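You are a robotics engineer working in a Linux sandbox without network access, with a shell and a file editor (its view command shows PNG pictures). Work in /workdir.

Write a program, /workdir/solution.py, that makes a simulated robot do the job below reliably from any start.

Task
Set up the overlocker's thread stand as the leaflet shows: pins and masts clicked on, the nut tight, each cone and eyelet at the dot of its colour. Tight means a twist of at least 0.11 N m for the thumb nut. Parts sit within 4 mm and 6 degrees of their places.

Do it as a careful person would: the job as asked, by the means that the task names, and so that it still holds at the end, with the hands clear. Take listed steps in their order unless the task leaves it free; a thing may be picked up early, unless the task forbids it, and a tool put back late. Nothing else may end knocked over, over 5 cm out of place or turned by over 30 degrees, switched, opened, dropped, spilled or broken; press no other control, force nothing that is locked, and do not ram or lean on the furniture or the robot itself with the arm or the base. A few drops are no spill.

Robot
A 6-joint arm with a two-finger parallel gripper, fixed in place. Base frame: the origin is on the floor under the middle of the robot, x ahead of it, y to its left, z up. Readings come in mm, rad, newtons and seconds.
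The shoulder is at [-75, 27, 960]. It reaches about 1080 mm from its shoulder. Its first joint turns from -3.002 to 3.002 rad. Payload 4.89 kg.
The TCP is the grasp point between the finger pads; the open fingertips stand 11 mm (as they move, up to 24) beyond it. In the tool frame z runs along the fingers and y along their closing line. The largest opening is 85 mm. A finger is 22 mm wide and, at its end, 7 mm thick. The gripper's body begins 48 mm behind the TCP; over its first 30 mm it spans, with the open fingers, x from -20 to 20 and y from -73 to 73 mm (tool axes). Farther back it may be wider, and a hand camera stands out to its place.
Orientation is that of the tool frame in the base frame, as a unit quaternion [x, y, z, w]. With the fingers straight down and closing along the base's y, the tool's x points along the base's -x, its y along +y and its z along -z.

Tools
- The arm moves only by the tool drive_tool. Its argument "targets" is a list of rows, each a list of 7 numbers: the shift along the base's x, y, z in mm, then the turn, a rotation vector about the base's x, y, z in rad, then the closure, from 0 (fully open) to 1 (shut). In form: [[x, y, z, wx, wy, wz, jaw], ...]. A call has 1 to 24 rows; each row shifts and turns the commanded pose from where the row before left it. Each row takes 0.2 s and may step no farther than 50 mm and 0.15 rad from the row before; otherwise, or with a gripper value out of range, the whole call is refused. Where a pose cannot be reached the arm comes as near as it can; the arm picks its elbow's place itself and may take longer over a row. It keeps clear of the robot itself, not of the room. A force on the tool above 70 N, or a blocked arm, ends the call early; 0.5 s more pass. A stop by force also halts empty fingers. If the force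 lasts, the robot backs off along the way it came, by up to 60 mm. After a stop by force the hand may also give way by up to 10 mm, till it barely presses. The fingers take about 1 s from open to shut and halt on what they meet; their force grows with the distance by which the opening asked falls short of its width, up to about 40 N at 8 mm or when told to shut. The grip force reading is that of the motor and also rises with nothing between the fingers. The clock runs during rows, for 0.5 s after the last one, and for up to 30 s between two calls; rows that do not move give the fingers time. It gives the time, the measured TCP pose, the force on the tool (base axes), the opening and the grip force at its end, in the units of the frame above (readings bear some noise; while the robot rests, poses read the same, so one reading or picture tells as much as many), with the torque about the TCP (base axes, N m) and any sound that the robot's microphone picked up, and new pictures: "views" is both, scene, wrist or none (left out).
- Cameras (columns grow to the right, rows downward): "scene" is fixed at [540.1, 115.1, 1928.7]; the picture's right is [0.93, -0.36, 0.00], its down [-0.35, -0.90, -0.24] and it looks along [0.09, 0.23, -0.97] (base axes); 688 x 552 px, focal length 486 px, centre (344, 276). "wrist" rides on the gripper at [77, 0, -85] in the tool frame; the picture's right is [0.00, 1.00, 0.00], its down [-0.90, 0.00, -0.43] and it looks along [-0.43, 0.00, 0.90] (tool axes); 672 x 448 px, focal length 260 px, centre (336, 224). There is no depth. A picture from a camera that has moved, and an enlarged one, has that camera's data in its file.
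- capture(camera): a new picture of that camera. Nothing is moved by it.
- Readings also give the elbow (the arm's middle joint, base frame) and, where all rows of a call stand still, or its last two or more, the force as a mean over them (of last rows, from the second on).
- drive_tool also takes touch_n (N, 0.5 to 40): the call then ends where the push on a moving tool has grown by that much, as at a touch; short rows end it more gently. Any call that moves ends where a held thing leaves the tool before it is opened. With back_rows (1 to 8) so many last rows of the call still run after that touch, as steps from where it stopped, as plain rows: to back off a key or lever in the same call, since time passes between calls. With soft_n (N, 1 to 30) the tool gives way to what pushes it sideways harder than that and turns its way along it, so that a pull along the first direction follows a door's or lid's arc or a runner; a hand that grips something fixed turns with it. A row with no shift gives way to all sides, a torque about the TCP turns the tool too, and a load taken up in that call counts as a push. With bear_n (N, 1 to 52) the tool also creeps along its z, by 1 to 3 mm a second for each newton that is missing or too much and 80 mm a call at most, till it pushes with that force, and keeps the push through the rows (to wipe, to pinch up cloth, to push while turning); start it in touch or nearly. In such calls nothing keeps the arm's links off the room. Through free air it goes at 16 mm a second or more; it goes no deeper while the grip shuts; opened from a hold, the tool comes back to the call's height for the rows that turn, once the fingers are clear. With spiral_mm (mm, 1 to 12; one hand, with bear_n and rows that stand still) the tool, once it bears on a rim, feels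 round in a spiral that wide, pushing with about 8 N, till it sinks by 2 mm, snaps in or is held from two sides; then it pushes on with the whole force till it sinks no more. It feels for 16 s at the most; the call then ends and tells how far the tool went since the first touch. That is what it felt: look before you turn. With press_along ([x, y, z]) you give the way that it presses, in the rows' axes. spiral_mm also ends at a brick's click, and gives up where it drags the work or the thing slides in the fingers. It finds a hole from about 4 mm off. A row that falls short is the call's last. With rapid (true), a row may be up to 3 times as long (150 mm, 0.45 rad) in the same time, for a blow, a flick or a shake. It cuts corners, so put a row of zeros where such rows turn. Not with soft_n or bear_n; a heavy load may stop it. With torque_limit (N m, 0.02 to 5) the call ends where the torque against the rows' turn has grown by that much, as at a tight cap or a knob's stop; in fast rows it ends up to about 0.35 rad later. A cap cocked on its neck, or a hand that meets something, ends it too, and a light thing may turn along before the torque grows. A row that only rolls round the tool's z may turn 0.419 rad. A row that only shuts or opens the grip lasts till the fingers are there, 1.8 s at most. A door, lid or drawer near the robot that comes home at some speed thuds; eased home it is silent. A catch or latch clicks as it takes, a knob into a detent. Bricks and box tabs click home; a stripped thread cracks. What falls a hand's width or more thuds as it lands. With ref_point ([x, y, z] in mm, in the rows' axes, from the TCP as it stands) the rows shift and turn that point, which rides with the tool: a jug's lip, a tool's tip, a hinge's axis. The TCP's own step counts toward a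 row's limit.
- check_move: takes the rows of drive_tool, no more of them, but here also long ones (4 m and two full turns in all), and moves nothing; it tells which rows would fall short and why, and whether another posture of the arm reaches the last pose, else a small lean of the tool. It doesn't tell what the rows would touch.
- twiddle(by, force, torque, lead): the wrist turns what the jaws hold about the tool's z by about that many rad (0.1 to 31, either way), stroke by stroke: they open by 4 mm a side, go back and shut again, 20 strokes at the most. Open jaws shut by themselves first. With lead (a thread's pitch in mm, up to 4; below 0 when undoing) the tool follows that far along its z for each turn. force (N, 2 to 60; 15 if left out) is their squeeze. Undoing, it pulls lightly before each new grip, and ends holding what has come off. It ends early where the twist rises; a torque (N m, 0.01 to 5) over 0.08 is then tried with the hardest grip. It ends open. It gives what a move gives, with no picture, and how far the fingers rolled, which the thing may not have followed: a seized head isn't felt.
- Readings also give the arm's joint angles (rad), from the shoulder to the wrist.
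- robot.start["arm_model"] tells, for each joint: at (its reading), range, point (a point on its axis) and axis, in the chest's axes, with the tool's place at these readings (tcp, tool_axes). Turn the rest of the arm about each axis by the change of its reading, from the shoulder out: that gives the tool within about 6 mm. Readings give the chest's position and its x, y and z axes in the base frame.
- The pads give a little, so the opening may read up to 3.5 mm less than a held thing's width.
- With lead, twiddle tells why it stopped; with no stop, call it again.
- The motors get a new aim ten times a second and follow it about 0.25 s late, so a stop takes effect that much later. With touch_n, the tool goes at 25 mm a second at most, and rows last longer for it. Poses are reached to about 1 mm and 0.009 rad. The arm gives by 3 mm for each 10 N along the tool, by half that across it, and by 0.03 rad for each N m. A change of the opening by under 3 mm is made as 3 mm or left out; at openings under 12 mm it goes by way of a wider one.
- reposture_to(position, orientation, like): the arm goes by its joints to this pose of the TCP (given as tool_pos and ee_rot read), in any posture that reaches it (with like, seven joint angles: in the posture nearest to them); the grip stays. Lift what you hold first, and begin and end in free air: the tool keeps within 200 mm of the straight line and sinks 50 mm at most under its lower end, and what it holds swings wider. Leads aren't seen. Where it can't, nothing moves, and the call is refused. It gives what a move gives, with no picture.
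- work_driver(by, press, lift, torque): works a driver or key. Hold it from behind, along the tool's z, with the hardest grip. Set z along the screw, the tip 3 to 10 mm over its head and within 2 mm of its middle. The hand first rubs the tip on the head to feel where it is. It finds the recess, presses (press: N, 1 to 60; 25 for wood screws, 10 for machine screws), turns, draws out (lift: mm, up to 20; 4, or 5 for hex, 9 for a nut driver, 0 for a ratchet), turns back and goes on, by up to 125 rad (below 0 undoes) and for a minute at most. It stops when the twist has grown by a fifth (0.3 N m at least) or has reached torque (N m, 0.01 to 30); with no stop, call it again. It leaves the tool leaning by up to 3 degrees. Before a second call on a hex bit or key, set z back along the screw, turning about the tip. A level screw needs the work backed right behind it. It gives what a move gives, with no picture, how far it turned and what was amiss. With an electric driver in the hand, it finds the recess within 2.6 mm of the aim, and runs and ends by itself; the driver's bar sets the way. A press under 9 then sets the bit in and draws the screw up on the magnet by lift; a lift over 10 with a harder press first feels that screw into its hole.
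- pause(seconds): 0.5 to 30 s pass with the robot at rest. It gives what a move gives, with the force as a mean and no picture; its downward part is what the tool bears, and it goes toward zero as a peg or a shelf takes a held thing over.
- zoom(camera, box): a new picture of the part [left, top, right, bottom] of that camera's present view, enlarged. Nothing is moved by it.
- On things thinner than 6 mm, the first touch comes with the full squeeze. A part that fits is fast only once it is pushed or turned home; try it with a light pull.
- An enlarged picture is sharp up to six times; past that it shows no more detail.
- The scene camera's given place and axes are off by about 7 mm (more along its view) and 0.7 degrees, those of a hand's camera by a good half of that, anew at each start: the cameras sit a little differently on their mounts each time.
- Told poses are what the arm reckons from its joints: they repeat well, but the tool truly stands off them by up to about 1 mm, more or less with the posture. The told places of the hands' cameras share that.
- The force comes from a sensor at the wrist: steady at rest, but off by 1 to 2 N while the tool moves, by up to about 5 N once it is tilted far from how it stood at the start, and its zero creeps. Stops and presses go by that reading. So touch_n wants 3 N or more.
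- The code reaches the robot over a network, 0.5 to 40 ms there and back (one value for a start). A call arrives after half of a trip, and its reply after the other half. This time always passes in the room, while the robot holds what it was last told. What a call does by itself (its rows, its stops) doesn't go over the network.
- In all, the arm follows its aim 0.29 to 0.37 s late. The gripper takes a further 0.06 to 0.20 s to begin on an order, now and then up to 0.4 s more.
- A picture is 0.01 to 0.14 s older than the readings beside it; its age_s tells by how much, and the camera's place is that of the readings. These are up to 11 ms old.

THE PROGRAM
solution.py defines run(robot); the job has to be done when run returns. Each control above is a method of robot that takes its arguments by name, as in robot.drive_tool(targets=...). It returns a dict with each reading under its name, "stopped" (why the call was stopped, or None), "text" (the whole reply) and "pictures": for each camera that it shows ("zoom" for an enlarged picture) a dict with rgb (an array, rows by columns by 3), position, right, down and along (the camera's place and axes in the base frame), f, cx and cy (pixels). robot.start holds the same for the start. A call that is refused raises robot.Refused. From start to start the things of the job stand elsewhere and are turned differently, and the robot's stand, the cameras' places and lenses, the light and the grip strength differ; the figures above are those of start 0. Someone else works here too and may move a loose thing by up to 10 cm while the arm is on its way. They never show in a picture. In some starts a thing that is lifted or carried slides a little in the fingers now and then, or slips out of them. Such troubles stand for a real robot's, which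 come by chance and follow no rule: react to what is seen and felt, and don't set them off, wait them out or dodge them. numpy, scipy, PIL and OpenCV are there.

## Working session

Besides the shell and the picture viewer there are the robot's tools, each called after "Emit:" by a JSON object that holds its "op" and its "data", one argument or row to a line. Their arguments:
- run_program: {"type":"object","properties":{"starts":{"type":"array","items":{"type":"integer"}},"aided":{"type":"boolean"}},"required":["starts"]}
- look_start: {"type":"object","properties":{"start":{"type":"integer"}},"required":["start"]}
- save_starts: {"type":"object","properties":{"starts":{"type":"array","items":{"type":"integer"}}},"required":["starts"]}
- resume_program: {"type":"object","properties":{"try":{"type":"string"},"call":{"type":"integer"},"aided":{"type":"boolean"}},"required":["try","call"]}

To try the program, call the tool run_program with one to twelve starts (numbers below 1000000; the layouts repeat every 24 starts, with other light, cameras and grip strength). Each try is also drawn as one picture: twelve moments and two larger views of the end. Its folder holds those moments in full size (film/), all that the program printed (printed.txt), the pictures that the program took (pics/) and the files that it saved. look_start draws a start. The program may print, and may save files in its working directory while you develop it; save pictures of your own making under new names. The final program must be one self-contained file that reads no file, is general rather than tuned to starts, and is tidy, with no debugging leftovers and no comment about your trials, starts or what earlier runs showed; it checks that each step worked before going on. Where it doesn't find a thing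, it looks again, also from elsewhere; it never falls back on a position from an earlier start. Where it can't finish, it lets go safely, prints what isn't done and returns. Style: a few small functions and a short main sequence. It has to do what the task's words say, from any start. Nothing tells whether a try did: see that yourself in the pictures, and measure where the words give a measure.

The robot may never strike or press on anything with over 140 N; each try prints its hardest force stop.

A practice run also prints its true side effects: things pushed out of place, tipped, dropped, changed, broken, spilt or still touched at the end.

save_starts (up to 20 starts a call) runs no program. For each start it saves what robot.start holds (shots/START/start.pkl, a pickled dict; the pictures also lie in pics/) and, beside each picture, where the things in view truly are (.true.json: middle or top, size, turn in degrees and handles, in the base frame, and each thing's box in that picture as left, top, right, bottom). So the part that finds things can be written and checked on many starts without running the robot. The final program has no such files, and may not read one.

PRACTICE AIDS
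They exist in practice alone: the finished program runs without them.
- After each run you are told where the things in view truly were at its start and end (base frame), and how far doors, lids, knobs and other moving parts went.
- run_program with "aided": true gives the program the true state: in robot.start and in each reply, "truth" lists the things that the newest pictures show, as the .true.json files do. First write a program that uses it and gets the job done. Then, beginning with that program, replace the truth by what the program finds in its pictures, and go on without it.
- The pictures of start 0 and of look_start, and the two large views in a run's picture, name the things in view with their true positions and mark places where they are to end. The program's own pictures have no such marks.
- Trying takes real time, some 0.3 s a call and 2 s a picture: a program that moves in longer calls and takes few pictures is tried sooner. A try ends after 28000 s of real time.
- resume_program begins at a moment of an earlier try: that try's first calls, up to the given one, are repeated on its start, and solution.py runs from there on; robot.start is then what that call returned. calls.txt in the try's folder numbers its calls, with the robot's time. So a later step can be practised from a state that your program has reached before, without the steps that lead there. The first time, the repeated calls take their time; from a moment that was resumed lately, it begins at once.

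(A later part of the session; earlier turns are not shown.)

```bash
cd /workdir; ls runs/046_start29044/ runs/046_start29044/film; cat runs/046_start29044/printed.txt; cut -c1-220 runs/046_start29044/calls.txt | tail -75
```

```text
runs/046_start29044/:
calls.txt
film
film.png
pics
printed.txt
solution.py

runs/046_start29044/film:
00_0s.png
01_23s.png
02_53s.png
03_69s.png
04_112s.png
05_135s.png
06_152s.png
07_173s.png
08_213s.png
09_246s.png
10_276s.png
11_324s.png
Setback: the arm finds no clear way.
Setback: the arm finds no clear way.
Setback: the arm finds no clear way.
Setback: the arm finds no clear way.
Setback: the arm finds no clear way.
Setback: the arm finds no clear way.
Not done: spool pin not on, spool pin not on, cone holder not on, cone holder not on, cone holder not on, cone holder not on, long mast not on, mast extension not on, guide bar not on, thumb nut not on, yellow cone not on, green cone not on, red cone not on, blue cone not on.
58 164.4 s drive_tool
59 168.2 s drive_tool
60 168.2 s capture
61 169.4 s drive_tool
62 170.5 s drive_tool
63 172.4 s drive_tool
64 173.4 s drive_tool
65 175.4 s drive_tool
66 178.3 s drive_tool
67 180.6 s drive_tool
68 181.8 s drive_tool
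69 181.8 s capture
70 191.4 s drive_tool
71 191.4 s capture
72 195.9 s drive_tool
73 199.0 s drive_tool
74 199.0 s capture
75 199.0 s capture
76 203.4 s drive_tool
77 205.3 s drive_tool
78 207.4 s drive_tool
79 213.4 s drive_tool
80 214.2 s drive_tool
81 216.2 s drive_tool
82 217.8 s drive_tool
83 220.8 s drive_tool
84 223.0 s drive_tool
85 229.1 s drive_tool
86 229.1 s capture
87 231.6 s drive_tool
88 233.1 s drive_tool
89 233.1 s capture
90 233.1 s capture
91 238.1 s drive_tool
92 239.9 s drive_tool
93 241.7 s drive_tool
94 246.1 s drive_tool
95 246.1 s capture
96 247.3 s drive_tool
97 248.3 s drive_tool
98 249.6 s drive_tool
99 251.4 s drive_tool
100 252.4 s drive_tool
101 254.3 s drive_tool
102 257.2 s drive_tool
103 259.4 s drive_tool
104 260.7 s drive_tool
105 260.7 s capture
106 267.6 s drive_tool
107 267.6 s capture
108 272.2 s drive_tool
109 276.2 s drive_tool
110 276.2 s capture
111 276.2 s capture
112 280.3 s drive_tool
113 282.0 s drive_tool
114 283.8 s drive_tool
115 290.2 s drive_tool
116 292.2 s drive_tool
117 293.8 s drive_tool
118 297.0 s drive_tool
119 298.7 s drive_tool
120 304.5 s drive_tool
121 306.1 s drive_tool
122 306.9 s drive_tool
123 308.4 s drive_tool
124 312.1 s drive_tool
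125 314.4 s drive_tool
126 316.5 s drive_tool
127 317.2 s drive_tool
128 319.1 s drive_tool
129 319.9 s drive_tool
130 321.7 s drive_tool
131 322.9 s drive_tool
132 324.1 s drive_tool
```

```bash
cd /workdir; cat src/e_arm.py; cat src/d_plan.py
```

```text
# ---------------------------------------------------------------- the arm

STILL = [np.zeros(6)]
GIVE = 0.38   # mm that the arm yields for each N


def rolls(angle, rate):
    """Rows that turn an upright tool clockwise, by no more than rate each."""
    count = int(abs(angle) / rate) + 1
    return [np.r_[0, 0, 0, -angle / count * UP]] * count


class Arm:
    """The robot's controls, in terms of poses."""

    def __init__(self, robot):
        self.robot, self.reading = robot, robot.start
        self.opening = FULL_OPENING   # as asked for
        self.mount = np.eye(4)        # from the hand camera's told pose to its true one
        self.unclicked = False        # a part has been heard to pop off
        self.stopped, self.sounds = None, ""

    @property
    def pose(self):
        return frame(self.reading["tool_pos"], Rotation.from_quat(self.reading["ee_rot"]).as_matrix())

    @property
    def joints(self):
        return np.delete(self.reading["joint angles"], 2)

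    @property
    def width(self):
        return max(self.reading["gripper_width"], 0)

    def call(self, control, **arguments):
        self.reading = getattr(self.robot, control)(**arguments)
        heard = str(self.reading.get("heard", ""))
        self.sounds, self.unclicked = self.sounds + heard, self.unclicked or "pop" in heard
        self.stopped = self.reading["stopped"] or ("out of reach" if "out of reach" in self.reading["text"] else None)
        return self.stopped

    def drive(self, rows, **options):
        """Runs rows of shifts and turns; returns why they were stopped, if they were."""
        targets = [[*map(float, row), 1 - self.opening / FULL_OPENING] for row in rows]
        for first in range(0, len(targets), 24):
            stopped = self.call("drive_tool", targets=targets[first:first + 24], **options)
            if stopped:
                return stopped
        return None

    def move(self, *poses, **options):
        """Goes through poses in straight lines; returns why it was stopped, if it was."""
        rows = []
        for step in (between(a, b) for a, b in pairwise([self.pose, *poses])):
            count = int(max(norm(step[:3]) / 49, norm(step[3:]) / 0.148)) + 1
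            rows += [step / count] * count
        return self.drive(rows + STILL * ("touch_n" not in options), **options)

    def follow(self, path, strides):
        """Goes along a path of joint angles, in rows of about the given lengths."""
        poses = [self.pose]
        tools = skeleton(path)[-1]
        for (pose, after), stride in zip(pairwise(tools), strides):
            step = between(poses[-1], after)
            if norm(step[:3]) > stride or norm(step[3:]) > stride / 325:
                poses.append(pose)
        if self.move(*poses[1:], tools[-1]):
            raise Setback(f"the arm stopped short ({self.stopped})")
        if abs(self.joints - path[-1]).max() > 0.25:
            raise Setback("the arm did not get where it was sent")

    def settle(self, goal):
        """Moves to a pose and takes out what it can of the error that remains."""
        for _ in range(3):
            if self.move(goal):
                raise Setback(f"the arm stopped short ({self.stopped})")
            if norm(between(self.pose, goal) * [1, 1, 0.3, 70, 70, 70]) < 0.7:
                return

    def press(self, force, **options):
        """Pushes straight down with a force, then eases off again."""
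        before = self.reading
        self.drive(STILL * 6, bear_n=force, press_along=[0, 0, -1], **options)
        print(f"      bear {self.reading['tool_pos']} {self.reading['ft_force']} {self.reading['ft_torque']} {self.stopped}")  #DEV
        self.ease(before)

    def ease(self, before):
        """Takes off the push that has built up since an earlier reading."""
        push = max(self.reading["ft_force"][2] - before["ft_force"][2], 0)
        self.drive([np.r_[GIVE * push * UP, 0, 0, 0]] + STILL)

    def grip(self, opening):
        self.opening = float(np.clip(opening, 0, FULL_OPENING))
        self.drive(STILL * 3)

    def hand_view(self):
        """A picture from the hand, and the tool's pose as it was taken."""
        view = View.of(self.robot.capture(camera="wrist"), "wrist")
        tool = view.pose @ inv(CAMERA)
        view.pose = view.pose @ self.mount
        return view.without(apply(tool, box_corners(hand_boxes(self.width)))), tool

    def scene_view(self, fix, sharp):
        """A picture from the fixed camera; a sharp one is pieced together from four enlargements."""
        view = View.of(self.robot.capture(camera="scene"), "scene")
        if sharp:
            height, width = view.hidden.shape
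            rgb = np.float32(cv2.resize(view.rgb, None, fx=2, fy=2))
            for x, y in product((0, width // 2), (0, height // 2)):
                tile = self.robot.zoom(camera="scene", box=[x, y, x + width // 2, y + height // 2])
                tile = cv2.resize(tile["pictures"]["zoom"]["rgb"], (width, height))
                window = rgb[2 * y:2 * y + height, 2 * x:2 * x + width]
                window[:] = tile * (blurred(window, 8) + 4) / (blurred(tile, 8) + 4)
            view = View(rgb, np.zeros(rgb.shape[:2], np.uint8), view.pose, 2 * view.f, 2 * view.centre + 0.5, "scene")
        view.pose = fix @ view.pose
        *limbs, tool = skeleton(self.joints)
        ends = [SHOULDER, *limbs, tool[:3, 3] - 100 * tool[:3, 2]]
        cube = box_corners(np.array([[[-55] * 3, [55] * 3]]))[0]
        hand = apply(tool, box_corners(hand_boxes(self.width) + [[-10], [10]]))
        return view.without([*hand, *(np.r_[a + cube, b + cube] for a, b in pairwise(ends))])


# ---------------------------------------------------------------- planning

TIP_GAP, TIGHT, ROOMY = 1.8, 3.0, 25.0   # gaps: of fingertips over the table, the least elsewhere, on the way
STRADDLE, RELEASE = 18.0, 12.0           # how much wider than a thing the fingers are before and after holding it
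MOST_LEAN = 75.0                         # degrees from straight down
MESH, SPAN = 32.0, 9                     # of the lattice on which ways are found: its spacing, and cells to each side
DRAG = 45.0                              # how far a thing is drawn at a time, where it cannot be taken
MOST_SLIDE = 48.0                        # likewise, for the base where it stands too far off
BRINK = 40.0                             # how near the table's edge a thing may dip, so that a grip there is poor
HOVER = 16.0                             # how far over its seat a part is looked at


def gap(pose, boxes, points, rounded=False):
    """The distance, up to ROOMY, between a cloud of points and boxes, or cylinders, that ride on a pose."""
    local = pose[:3, :3].T @ points.T - (pose[:3, 3] @ pose[:3, :3])[:, None]
    if rounded:
        local[0], local[1] = np.sqrt(local[0] ** 2 + local[1] ** 2), 0
    low, high = boxes[:, 0, :, None], boxes[:, 1, :, None]
    local = local[:, ((local > low.min(0) - ROOMY) & (local < high.max(0) + ROOMY)).all(0)]
    outside = np.maximum(np.maximum(low - local, local - high), 0)
    return np.sqrt((outside ** 2).sum(1).min(initial=ROOMY ** 2))


def posture_cost(joints):
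    """Grows with the tool's lean and toward the ends of the joints' travel; infinite beyond them."""
    lean = np.arccos(np.clip(-skeleton(joints)[-1][..., 2, 2], -1, 1)) / DEG
    margin = np.minimum(joints - JOINT_LOW, JOINT_HIGH - joints)
    cost = lean ** 2 / 80 + (np.maximum(0.3 - margin, 0) * [0, 0, 90, 30, 30, 20]).sum(-1) + abs(joints[..., 5])
    return np.where((margin > 0).all(-1), cost, np.inf)


def cheapest(costs, surcharge):
    """The least total and its index; the costly surcharge is only worked out where it can matter."""
    best = np.inf, None
    for index in np.argsort(costs):
        if costs[index] >= best[0]:
            break
        best = min(best, (costs[index] + surcharge(index), index), key=lambda t: t[0])
    return best


class Obstacles:
    """The clutter and the things that the arm has to stay clear of."""

    def __init__(self, room, without=None):
        self.room, self.level = room, room.level
        self.points = np.concatenate([room.clutter, [[0, 0, 0]]] + [t.points for t in room.known if t is not without])
        self.tree = cKDTree(self.points)
        self.above = cache(lambda floor: self.points[self.points[:, 2] > floor + 0.5])

    def clearance(self, joints, opening, floor=None, load=None):
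        """The least gap round the arm, its hand and its load; the fingertips may come down to a floor."""
        bend, first, second, third, tool = skeleton(joints)
        limbs = np.linspace([bend, first, second, third], [first, second, third, tool[:3, 3] - 115 * tool[:3, 2]], 16)
        limb_gaps = np.minimum(self.tree.query(limbs, distance_upper_bound=80)[0], limbs[..., 2] - self.level)
        boxes = hand_boxes(opening)
        corners = apply(tool, box_corners(boxes))
        heights = corners[..., 2].min(1) - (floor or self.level)
        if floor:
            fingers = boxes[:, 1, 2] > 0
            heights[fingers] = np.where(heights[fingers] > 1, ROOMY, 0)
        gaps = [(limb_gaps - [50, 48, 45, 40]).min(), heights.min(), segment_distance(corners, bend, first).min() - 42,
                gap(tool, boxes, self.above(round(floor or self.level, 1)))]
        if load:
            part, pose = load[0], tool @ load[1]
            gaps += [gap(pose, part.boxes, self.points, rounded=not part.sides),
                     apply(pose, part.points)[:, 2].min() - self.level]
        return min(gaps)

    def crowding(self, tool, openings, rise, floor):
        """The cost of working at a pose that the tool comes straight down to from rise above."""
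        joints = joints_for(raised(tool, np.linspace(0, rise, int(rise / 22) + 2)))
        if np.isinf(posture_cost(joints)).any():
            return np.inf
        least = 15.0
        for step, opening in [(joints[0], openings[0])] + [(step, openings[1]) for step in joints]:
            least = min(least, self.clearance(step, opening, floor))
            if least < TIGHT:
                return np.inf
        return (15 - least) ** 2 / 3 + 15 * self.room.mishaps_at(tool) ** 2

    def lattice(self, start, goal, load):
        """Postures beside, above and below the direct way: their joints, points of the hand, and a toll per mm."""
        probes = np.array([[0, 0, 24], [95, 0, -100], [0, 70, -50], [0, -70, -50], [0, 0, -HAND]])
        if load:
            probes = np.r_[probes, apply(load[1], box_corners(load[0].boxes).reshape(-1, 3)[:8])]
        fine = apply(skeleton(np.linspace(start, goal, 30))[-1], probes)
        direct = skeleton(np.linspace(start, goal, int(norm(np.diff(fine, axis=0)).max(1).sum() / MESH) + 2))[-1]
        heading = (direct[-1] - direct[0])[:3, 3] * [1, 1, 0]
        aside = unit(cross(UP, heading) if norm(heading) > 60 else (direct[0, :3, 3] - SHOULDER) * [1, 1, 0])
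        span = np.arange(-SPAN, SPAN + 1) * MESH
        tools = frame(span[:, None, None] * aside + span[:, None] * UP) @ direct[:, None, None]
        joints, points = joints_for(tools), apply(tools, probes)
        lowest = points[..., 2].min(-1)
        if load:
            below = apply(tools @ load[1], load[0].middle)[..., 0, :]
            below[..., 2] = lowest
            toll = 1 + self.room.peril(below)
        else:
            toll = 1 + np.maximum(self.level + 140 - lowest, 0) / 50
        low, high = np.min([JOINT_LOW, start, goal], 0) - 0.01, np.max([JOINT_HIGH, start, goal], 0) + 0.01
        toll[((joints < low) | (joints > high)).any(-1) | (lowest < self.level - 10)] = np.inf
        return joints, points, toll

    def ray(self, joints, way, opening, load):
        """Joint angles and gaps along a straight line from a posture, for as far as it is clear."""
        leg = joints_for(frame(np.outer(np.arange(0, 150, 6), way)) @ skeleton(joints)[-1])
        gaps = np.array([self.clearance(stop, opening, load=load) for stop in leg])
        clear = np.isfinite(posture_cost(leg)) & (gaps >= np.minimum(np.maximum.accumulate(gaps), 1.5))
        count = 1 + np.cumprod(clear[1:]).sum()
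        return leg[:count], gaps[:count]

    def way_out(self, joints, opening, load):
        """Joint angles along that straight line from a posture on which there is the most room."""
        ways = [unit(np.array(way)) for way in product((-1, 0, 1), (-1, 0, 1), (1, 0)) if any(way)]
        return max((self.ray(joints, way, opening, load) for way in ways), key=lambda ray: ray[1].sum())[0]

    def route(self, start, goal, opening, load=None):
        """Joint angles along a clear way from start to goal, if need be with a straight way out and in."""
        with suppress(Setback):
            return self.lattice_route(start, goal, opening, load)
        out, back = self.way_out(start, opening, load), self.way_out(goal, opening, load)[::-1]
        return np.concatenate([out, self.lattice_route(out[-1], back[0], opening, load), back])

    def lattice_route(self, start, goal, opening, load):
        """Joint angles along the cheapest clear way over the lattice; a load is kept low and out of peril."""
        joints, points, toll = self.lattice(start, goal, load)
        first, last = (0, SPAN, SPAN), (len(joints) - 1, SPAN, SPAN)
        to_go = 1.5 * norm(points - points[last]).max(-1)
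        room_at = cache(lambda node: self.clearance(joints[node], opening, load=load))
        frontier, parents = [(0.0, 0.0, first, first, 0.0)], {}
        while last not in parents:
            if not frontier:
                raise Setback("the arm finds no clear way")
            _, cost, node, parent, unchecked = heappop(frontier)
            if node in parents:
                continue
            if unchecked:
                least = room_at(node)
                if least > 1 and least + room_at(parent) < unchecked:
                    stops = np.linspace(joints[parent], joints[node], int(unchecked / max(least, 8)) + 2)[1:-1]
                    least = min([least] + [self.clearance(stop, opening, load=load) for stop in stops])
                if least > 1:
                    cost += unchecked * ((ROOMY - least) / 5) ** 2
                    heappush(frontier, (cost + to_go[node], cost, node, parent, 0.0))
                continue
            parents[node] = parent
            near = np.array(list(product((0, 1), (-1, 0, 1), (-1, 0, 1)))) + node
            near = tuple(near[((near >= 0) & (near < toll.shape)).all(1)].T)
            lengths = norm(points[near] - points[node]).max(-1) + 1
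            totals = np.where(abs(joints[near] - joints[node]).max(-1) < 0.8, cost + lengths * toll[near], np.inf)
            for other, total, length in zip(zip(*near), totals, lengths):
                if total < np.inf and other not in parents:
                    heappush(frontier, (total + to_go[other], total, other, node, length))
        nodes = [last]
        while nodes[-1] != first:
            nodes.append(parents[nodes[-1]])
        print(f"   route {len(nodes)} nodes of {len(parents)} least {min(map(room_at, nodes)):.0f} lows {np.int32([points[n][:, 2].min() - self.level for n in nodes[::-2]])}") if load else 0  #DEV
        return np.concatenate([np.linspace(joints[a], joints[b], 7)[1:] for a, b in pairwise(nodes[::-1])])

    def passages(self, tool, entries, opening, load):
        """The least gap and the joint angles along each entry that the arm can follow to a pose."""
        for entry in entries:
            leg = joints_for(entry @ tool)
            if np.isfinite(posture_cost(leg)).all():
                least = min(self.clearance(joints, opening, load=load) for joints in leg[::3])
                if least > TIGHT:
                    yield least, leg


def entries_to(room, seat):
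    """Motions that bring a part to a covered seat: from the front, along the row, or swung round the shoulder."""
    if not seat.covered:
        return []
    x, left_to_go = seat.place[0], np.linspace(1, 0, 40)
    shifts = np.array([[0, -75, 20], [0, -40, 20], [195 - x, 0, 0], [-195 - x, 0, 0]]) @ room.base.pose[:3, :3].T
    here = (room.seat_pose(seat)[:3, 3] - SHOULDER) * [1, 1, 0]
    swings = np.arcsin(cross(unit(here), unit(here + shifts[2:]))[:, 2])
    return ([frame(np.outer(left_to_go, shift)) for shift in shifts]
            + [frame(SHOULDER) @ turn(UP, left_to_go * swing) @ frame(-SHOULDER) for swing in swings])


def viewpoints(target, leans, distances):
    """Tool poses from which the hand's camera has the target in plain sight, past the fingers."""
    sight = unit(np.array([-0.18, 0, 1]))
    return np.array([frame(target) @ turn(UP, yaw * DEG) @ turn(EY, (180 + lean) * DEG)
                     @ frame(-CAMERA[:3, 3] - distance * sight)
                     for yaw, lean, distance in product(range(0, 360, 20), leans, distances)])


@dataclass
class Move:
    """How a thing is taken and where it is put."""
    cost: float
    pick: np.ndarray      # the tool's pose as it takes the thing
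    grasp: np.ndarray     # the tool's pose in the thing's frame
    width: float
    askew: float          # how much wider the thing may be for not lying square to the fingers
    floor: float          # the level that the fingertips may come down to
    goal: np.ndarray = None
    seat: Seat = None


@dataclass
class Goals:
    """Poses in which a thing may be put, each with a cost."""
    poses: np.ndarray
    costs: np.ndarray
    ceiling: float = 0.0  # the height from which the thing has to come straight down
    lean: float = MOST_LEAN
    entries: list = ()


def rise_over(tool, opening, points):
    """How far the tool has to go up for its fingertips to be above these points."""
    return points[:, 2].max() - apply(tool, box_corners(hand_boxes(opening)))[..., 2].min() + 14


def deepest_bite(thing, height, width, axis):
    """How far the fingertips may reach past a grip, so that they stay off the table once the thing is turned up."""
    above, down, across = (height, -axis[2], axis[0]) if thing.slant < 150 else (width / 2, abs(axis[0]), axis[2])
    return 16 if thing.slant < 1 or down < 0.25 else np.clip((above - TIP_GAP - 11 * abs(across)) / down, 4, 16)


def grasps(thing, floor, skews, rolls):
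    """Ways to take a thing from over a floor, with the hand square to it but for a skew and a roll in degrees."""
    part = thing.part
    sides = turn(UP, np.array([0, np.pi])) if part.sides == 1 else [np.eye(4)]
    poses = thing.pose @ part.spins()
    poses = poses[abs(poses[:, 2, 1]) < np.clip(abs(poses[:, 2, 1]).min() + 0.01, 0.12, 0.5)]
    for (rank, (height, width)), side, pose, skew, roll in product(enumerate(part.grips), sides, poses, skews, rolls):
        station, askew = frame([0, 0, height]) @ side, 0.5 * (abs(skew) + abs(roll))
        pivot, tip = frame((pose @ station)[:3, 3]), fingertip(width)
        squared = pivot @ turn(UP, skew * DEG) @ inv(pivot) @ pose @ turn(UP, roll * DEG)
        depth = pivot[2, 3] - floor - TIP_GAP - abs(squared[2, 1]) * ((width + askew + STRADDLE) / 2 + 7)
        for pitched in station @ turn(EY, np.arange(0, 360, 5) * DEG):
            up = (squared @ pitched)[2, :3]
            if up[2] < -np.cos(MOST_LEAN * DEG) and depth > 3:
                bite = deepest_bite(thing, height, width, pitched[2, :3])
                centre, lowest = np.array([0, 0, tip - bite]), np.array([-11 * np.clip(6 * up[0], -1, 1), 0, tip])
                grasp = pitched @ frame(max(1 - depth / dot(centre - lowest, up), 0) * (centre - lowest) - centre)
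                cost = 6 * rank + 5 * askew + 16 - bite + max(part.middle[2] - 15 - height, 0)
                yield Move(cost, squared @ grasp, grasp, width, askew, floor)


def best_goal(obstacles, part, grasp, width, goals):
    """The cost and the pose of the goal to which a part, so grasped, is best brought."""
    tools = goals.poses @ grasp
    costs = goals.costs + posture_cost(joints_for(tools))
    costs[(tools[:, 2, 2] > -np.cos((goals.lean + 1) * DEG)) | (abs(tools[:, 2, 1]) > 0.12)] = np.inf

    def crowding(k):
        points = apply(goals.poses[k], part.points)
        rise = max(rise_over(tools[k], width, points), goals.ceiling - goals.poses[k, 2, 3], HOVER)
        cost = obstacles.crowding(tools[k], (width, width + RELEASE), rise, points[:, 2].min())
        if goals.entries and np.isfinite(cost):
            hover = raised(tools[k], goals.ceiling - goals.poses[k, 2, 3])
            if not any(least > 8 for least, _ in obstacles.passages(hover, goals.entries, width, (part, inv(grasp)))):
                return np.inf
        return cost

    cost, k = cheapest(costs, crowding)
    return cost, None if k is None else goals.poses[k]


def plan_move(room, thing, goals, skews=(0,), rolls=(0,)):
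    """The best way to take a thing to one of the goals, or None."""
    part, obstacles, points = thing.part, Obstacles(room, without=thing), thing.points
    floors = [max(points[:, 2].min(), room.level)]
    if room.off_plate(points).min() < 30 and abs(floors[0] - room.level - PLATE) > 0.5:
        floors.append(room.level + PLATE)
    moves, endings = [move for floor in floors for move in grasps(thing, floor, skews, rolls)], {}

    def ending(move):
        key = move.grasp.round(1).tobytes()
        if key not in endings:
            fits = all(gap(move.grasp, hand_boxes(move.width + spare), part.points) > 1 for spare in (5, STRADDLE))
            endings[key] = best_goal(obstacles, part, move.grasp, move.width, goals) if fits else (np.inf, None)
        return endings[key]

    def surcharge(k):
        move = moves[k]
        opening = move.width + move.askew + STRADDLE
        if gap(move.pick, hand_boxes(opening), points) < 1:
            return np.inf
        rise = max(rise_over(move.pick, opening, points), 40)
        cost = obstacles.crowding(move.pick, (move.width, opening), rise, move.floor)
        return cost if np.isinf(cost) else cost + ending(move)[0]

    picks = np.array([move.pick for move in moves]).reshape(-1, 4, 4)
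    overhangs = np.maximum(BRINK - room.inset(apply(picks, fingertip(0) * UP)[:, 0]), 0)
    cost, k = cheapest([move.cost for move in moves] + posture_cost(joints_for(picks)) + 6 * overhangs, surcharge)
    return None if k is None else replace(moves[k], cost=cost, goal=ending(moves[k])[1])


def plan_touch(room, thing, spots, shifts, leans=(0,)):
    """The tool pose that best puts the shut fingertips on one of some spots of a thing, and the best shift from there.

    The shifts are given with a cost each; the earlier spots are preferred.
    """
    obstacles, options = Obstacles(room, without=thing), []
    for (rank, spot), (shift, cost), yaw, lean in product(enumerate(spots), shifts, range(0, 360, 30), leans):
        tip = np.array([11 * np.sign(lean), 0, fingertip(0)])
        tool = frame(spot) @ turn(UP, yaw * DEG) @ turn(EY, (180 - lean) * DEG) @ frame(-tip)
        options.append((cost + 5 * rank, tool, shift, spot[2] - 2))

    def crowding(k):
        _, tool, shift, floor = options[k]
        return sum(obstacles.crowding(frame(share * shift) @ tool, (0, 0), 30, floor) for share in (0, 0.5, 1)) / 3

    costs, tools, shifts, _ = map(np.array, zip(*options))
    _, k = cheapest(costs + posture_cost(joints_for(tools)), crowding)
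    if k is None:
        raise Setback(f"the fingers cannot get at the {thing.part.name}")
    return tools[k], shifts[k]


def plan_drag(room, thing):
    """Where to touch a thing, and how to shift it toward open table; a bar on its side is tipped over."""
    points, tree = thing.points, Obstacles(room, without=thing).tree
    line = apply(thing.pose, np.outer([0, 0.3, -0.3], EX * 256 if thing.part is BAR else UP * thing.part.radius))
    line += thing.middle - line[0]
    spots = [points[np.argmax(points[:, 2] - norm((points - place)[:, :2]))] for place in line]
    shifts = DRAG * turn(UP, np.arange(0, 360, 30) * DEG)[:, :3, 0]
    if thing.part is BAR and abs(thing.pose[2, 1]) > 0.7:
        shifts = DRAG * unit(thing.pose[None, :3, 2] * [-1, -1, 0])
    spare = [np.mean([np.sqrt(tree.query(points + share * shift)[0].clip(0, 40)) for share in (0.2, 0.5, 1)])
             for shift in shifts]
    costs = 60 * (room.peril(thing.middle + shifts) / 4 - spare)
    return plan_touch(room, thing, spots, sorted(zip(shifts, costs), key=lambda t: t[1])[:3], (0, 25, 50, 65))


def overreach(base):
    """By how much a base stands too far off for the hand to put on the nut and the outer cones."""
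    places = apply(base, np.array([[0, POST_Y, 0], [ROW["yellow"], -130, 0], [ROW["blue"], -130, 0]]))
    return (norm((places - SHOULDER)[..., :2]) - [NUT_REACH, CONE_REACH, CONE_REACH]).max(-1)


def plan_slide(room):
    """A tool pose for holding the base by its post, if there is room, and a shift that brings the base nearer."""
    obstacles, inward = Obstacles(room, without=room.base), unit((SHOULDER - room.post[:3, 3]) * [1, 1, 0])
    tools = raised(room.post, fingertip(POST_WIDTH) + 3) @ MAST.spins() @ turn(EY, np.pi)
    _, k = cheapest(posture_cost(joints_for(tools)),
                    lambda k: obstacles.crowding(tools[k], (POST_WIDTH, POST_WIDTH + STRADDLE), 35, room.post[2, 3]))
    ways = turn(UP, np.arange(-40, 41, 10) * DEG)[:, :3, :3] @ inward
    shifts = np.concatenate([length * ways for length in np.linspace(12, MOST_SLIDE, 10)])
    points = np.concatenate([thing.points for thing in room.loose])
    gaps = np.array([room.off_plate(points - shift).min(initial=12) for shift in shifts])
    costs = 2 * np.maximum(overreach(frame(shifts) @ room.base.pose), -10) + norm(shifts) / 2 - 2 * gaps
    return None if k is None else tools[k], shifts[costs.argmin()]


def free_spots(room, thing, tilt):
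    """Goals at which a thing can rest with room round it and within easy reach."""
    rest = thing.part.resting(tilt, 0)
    spots = room.spots * [1, 1, 0] + room.level * UP
    spare = cKDTree(Obstacles(room, without=thing).points[:, :2]).query(spots[:, :2])[0]
    spare -= norm(apply(rest, thing.part.points)[:, :2]).max()
    costs = (norm(spots - thing.middle) / 20 + np.maximum(75 - spare, 0) + 6 * room.peril(spots + 50 * UP)
             + np.maximum(abs(norm((spots - SHOULDER)[:, :2]) - EASY_REACH) - 90, 0) / 4)
    costs[spare < 25] = np.inf
    if tilt == thing.tilt and tilt % 180 == 0:
        costs[norm((spots - thing.middle)[:, :2]) < 40] = np.inf
    chosen = []
    while len(chosen) < 8 and np.isfinite(costs.min()):
        chosen.append((spots[costs.argmin()], costs.min()))
        costs[norm(spots - chosen[-1][0]) < 60] = np.inf
    if not chosen:
        raise Setback("the table has no free spot")
    sides = turn(UP, np.array([0, np.pi] if tilt % 180 else [0.0]))
    turns = (turn(UP, np.arange(0, 360, 20) * DEG)[:, None] @ rest @ sides).reshape(-1, 4, 4)
    return Goals(np.concatenate([frame(spot) @ turns for spot, _ in chosen]),
                 np.repeat([cost for _, cost in chosen], len(turns)))


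def lies_well(obstacles, part, pose):
    """Tells if a leaning hand has room to stand a part up from where it lies, and the table is under it."""
    heading, middle = np.arctan2(pose[1, 2], pose[0, 2]), apply(pose, part.middle)[0]
    joints = joints_for(frame(middle + 22 * UP) @ turn(UP, heading) @ turn(EY, 230 * DEG))
    return (pose[2, 2] > -0.5 and posture_cost(joints) < 50 and obstacles.clearance(joints, 40, obstacles.level) > 12
            and obstacles.room.inset(middle) > BRINK)


def places_to_lay(room, thing):
    goals, obstacles = free_spots(room, thing, thing.part.rests[1]), Obstacles(room, without=thing)
    goals.costs += [140 if lies_well(obstacles, thing.part, pose) else np.inf for pose in goals.poses]
    return goals


def seat_goals(room, seat):
    """Goals for a part on its seat, each way round that it fits."""
    part, home = seat.part, room.seat_pose(seat)
    poses = np.concatenate([raised(home, slide) @ part.spins() for slide in part.slides])
    return Goals(poses, 4 * (poses[:, 2, 3] - home[2, 3]), home[2, 3] + part.depth + HOVER, part.lean,
                 entries_to(room, seat))


def plan(room, thing, seat):
    """The next move of a thing: to its seat, else upright within easy reach, else to lie where it can be stood up."""
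    move = thing.upright and not room.is_astray(thing) and plan_move(room, thing, seat_goals(room, seat))
    if move:
        return replace(move, seat=seat)
    move = plan_move(room, thing, free_spots(room, thing, 0))
    if not (thing.upright or thing.part is BAR or move and lies_well(Obstacles(room, thing), thing.part, thing.pose)):
        goals = places_to_lay(room, thing)
        move = min(filter(None, [move, plan_move(room, thing, goals)]), key=lambda move: move.cost, default=None)
        move = move or plan_move(room, thing, goals, (0, -12, 12, -24, 24), (0, -10, 10, -20, 20))
    return move and replace(move, cost=move.cost + 200)
```

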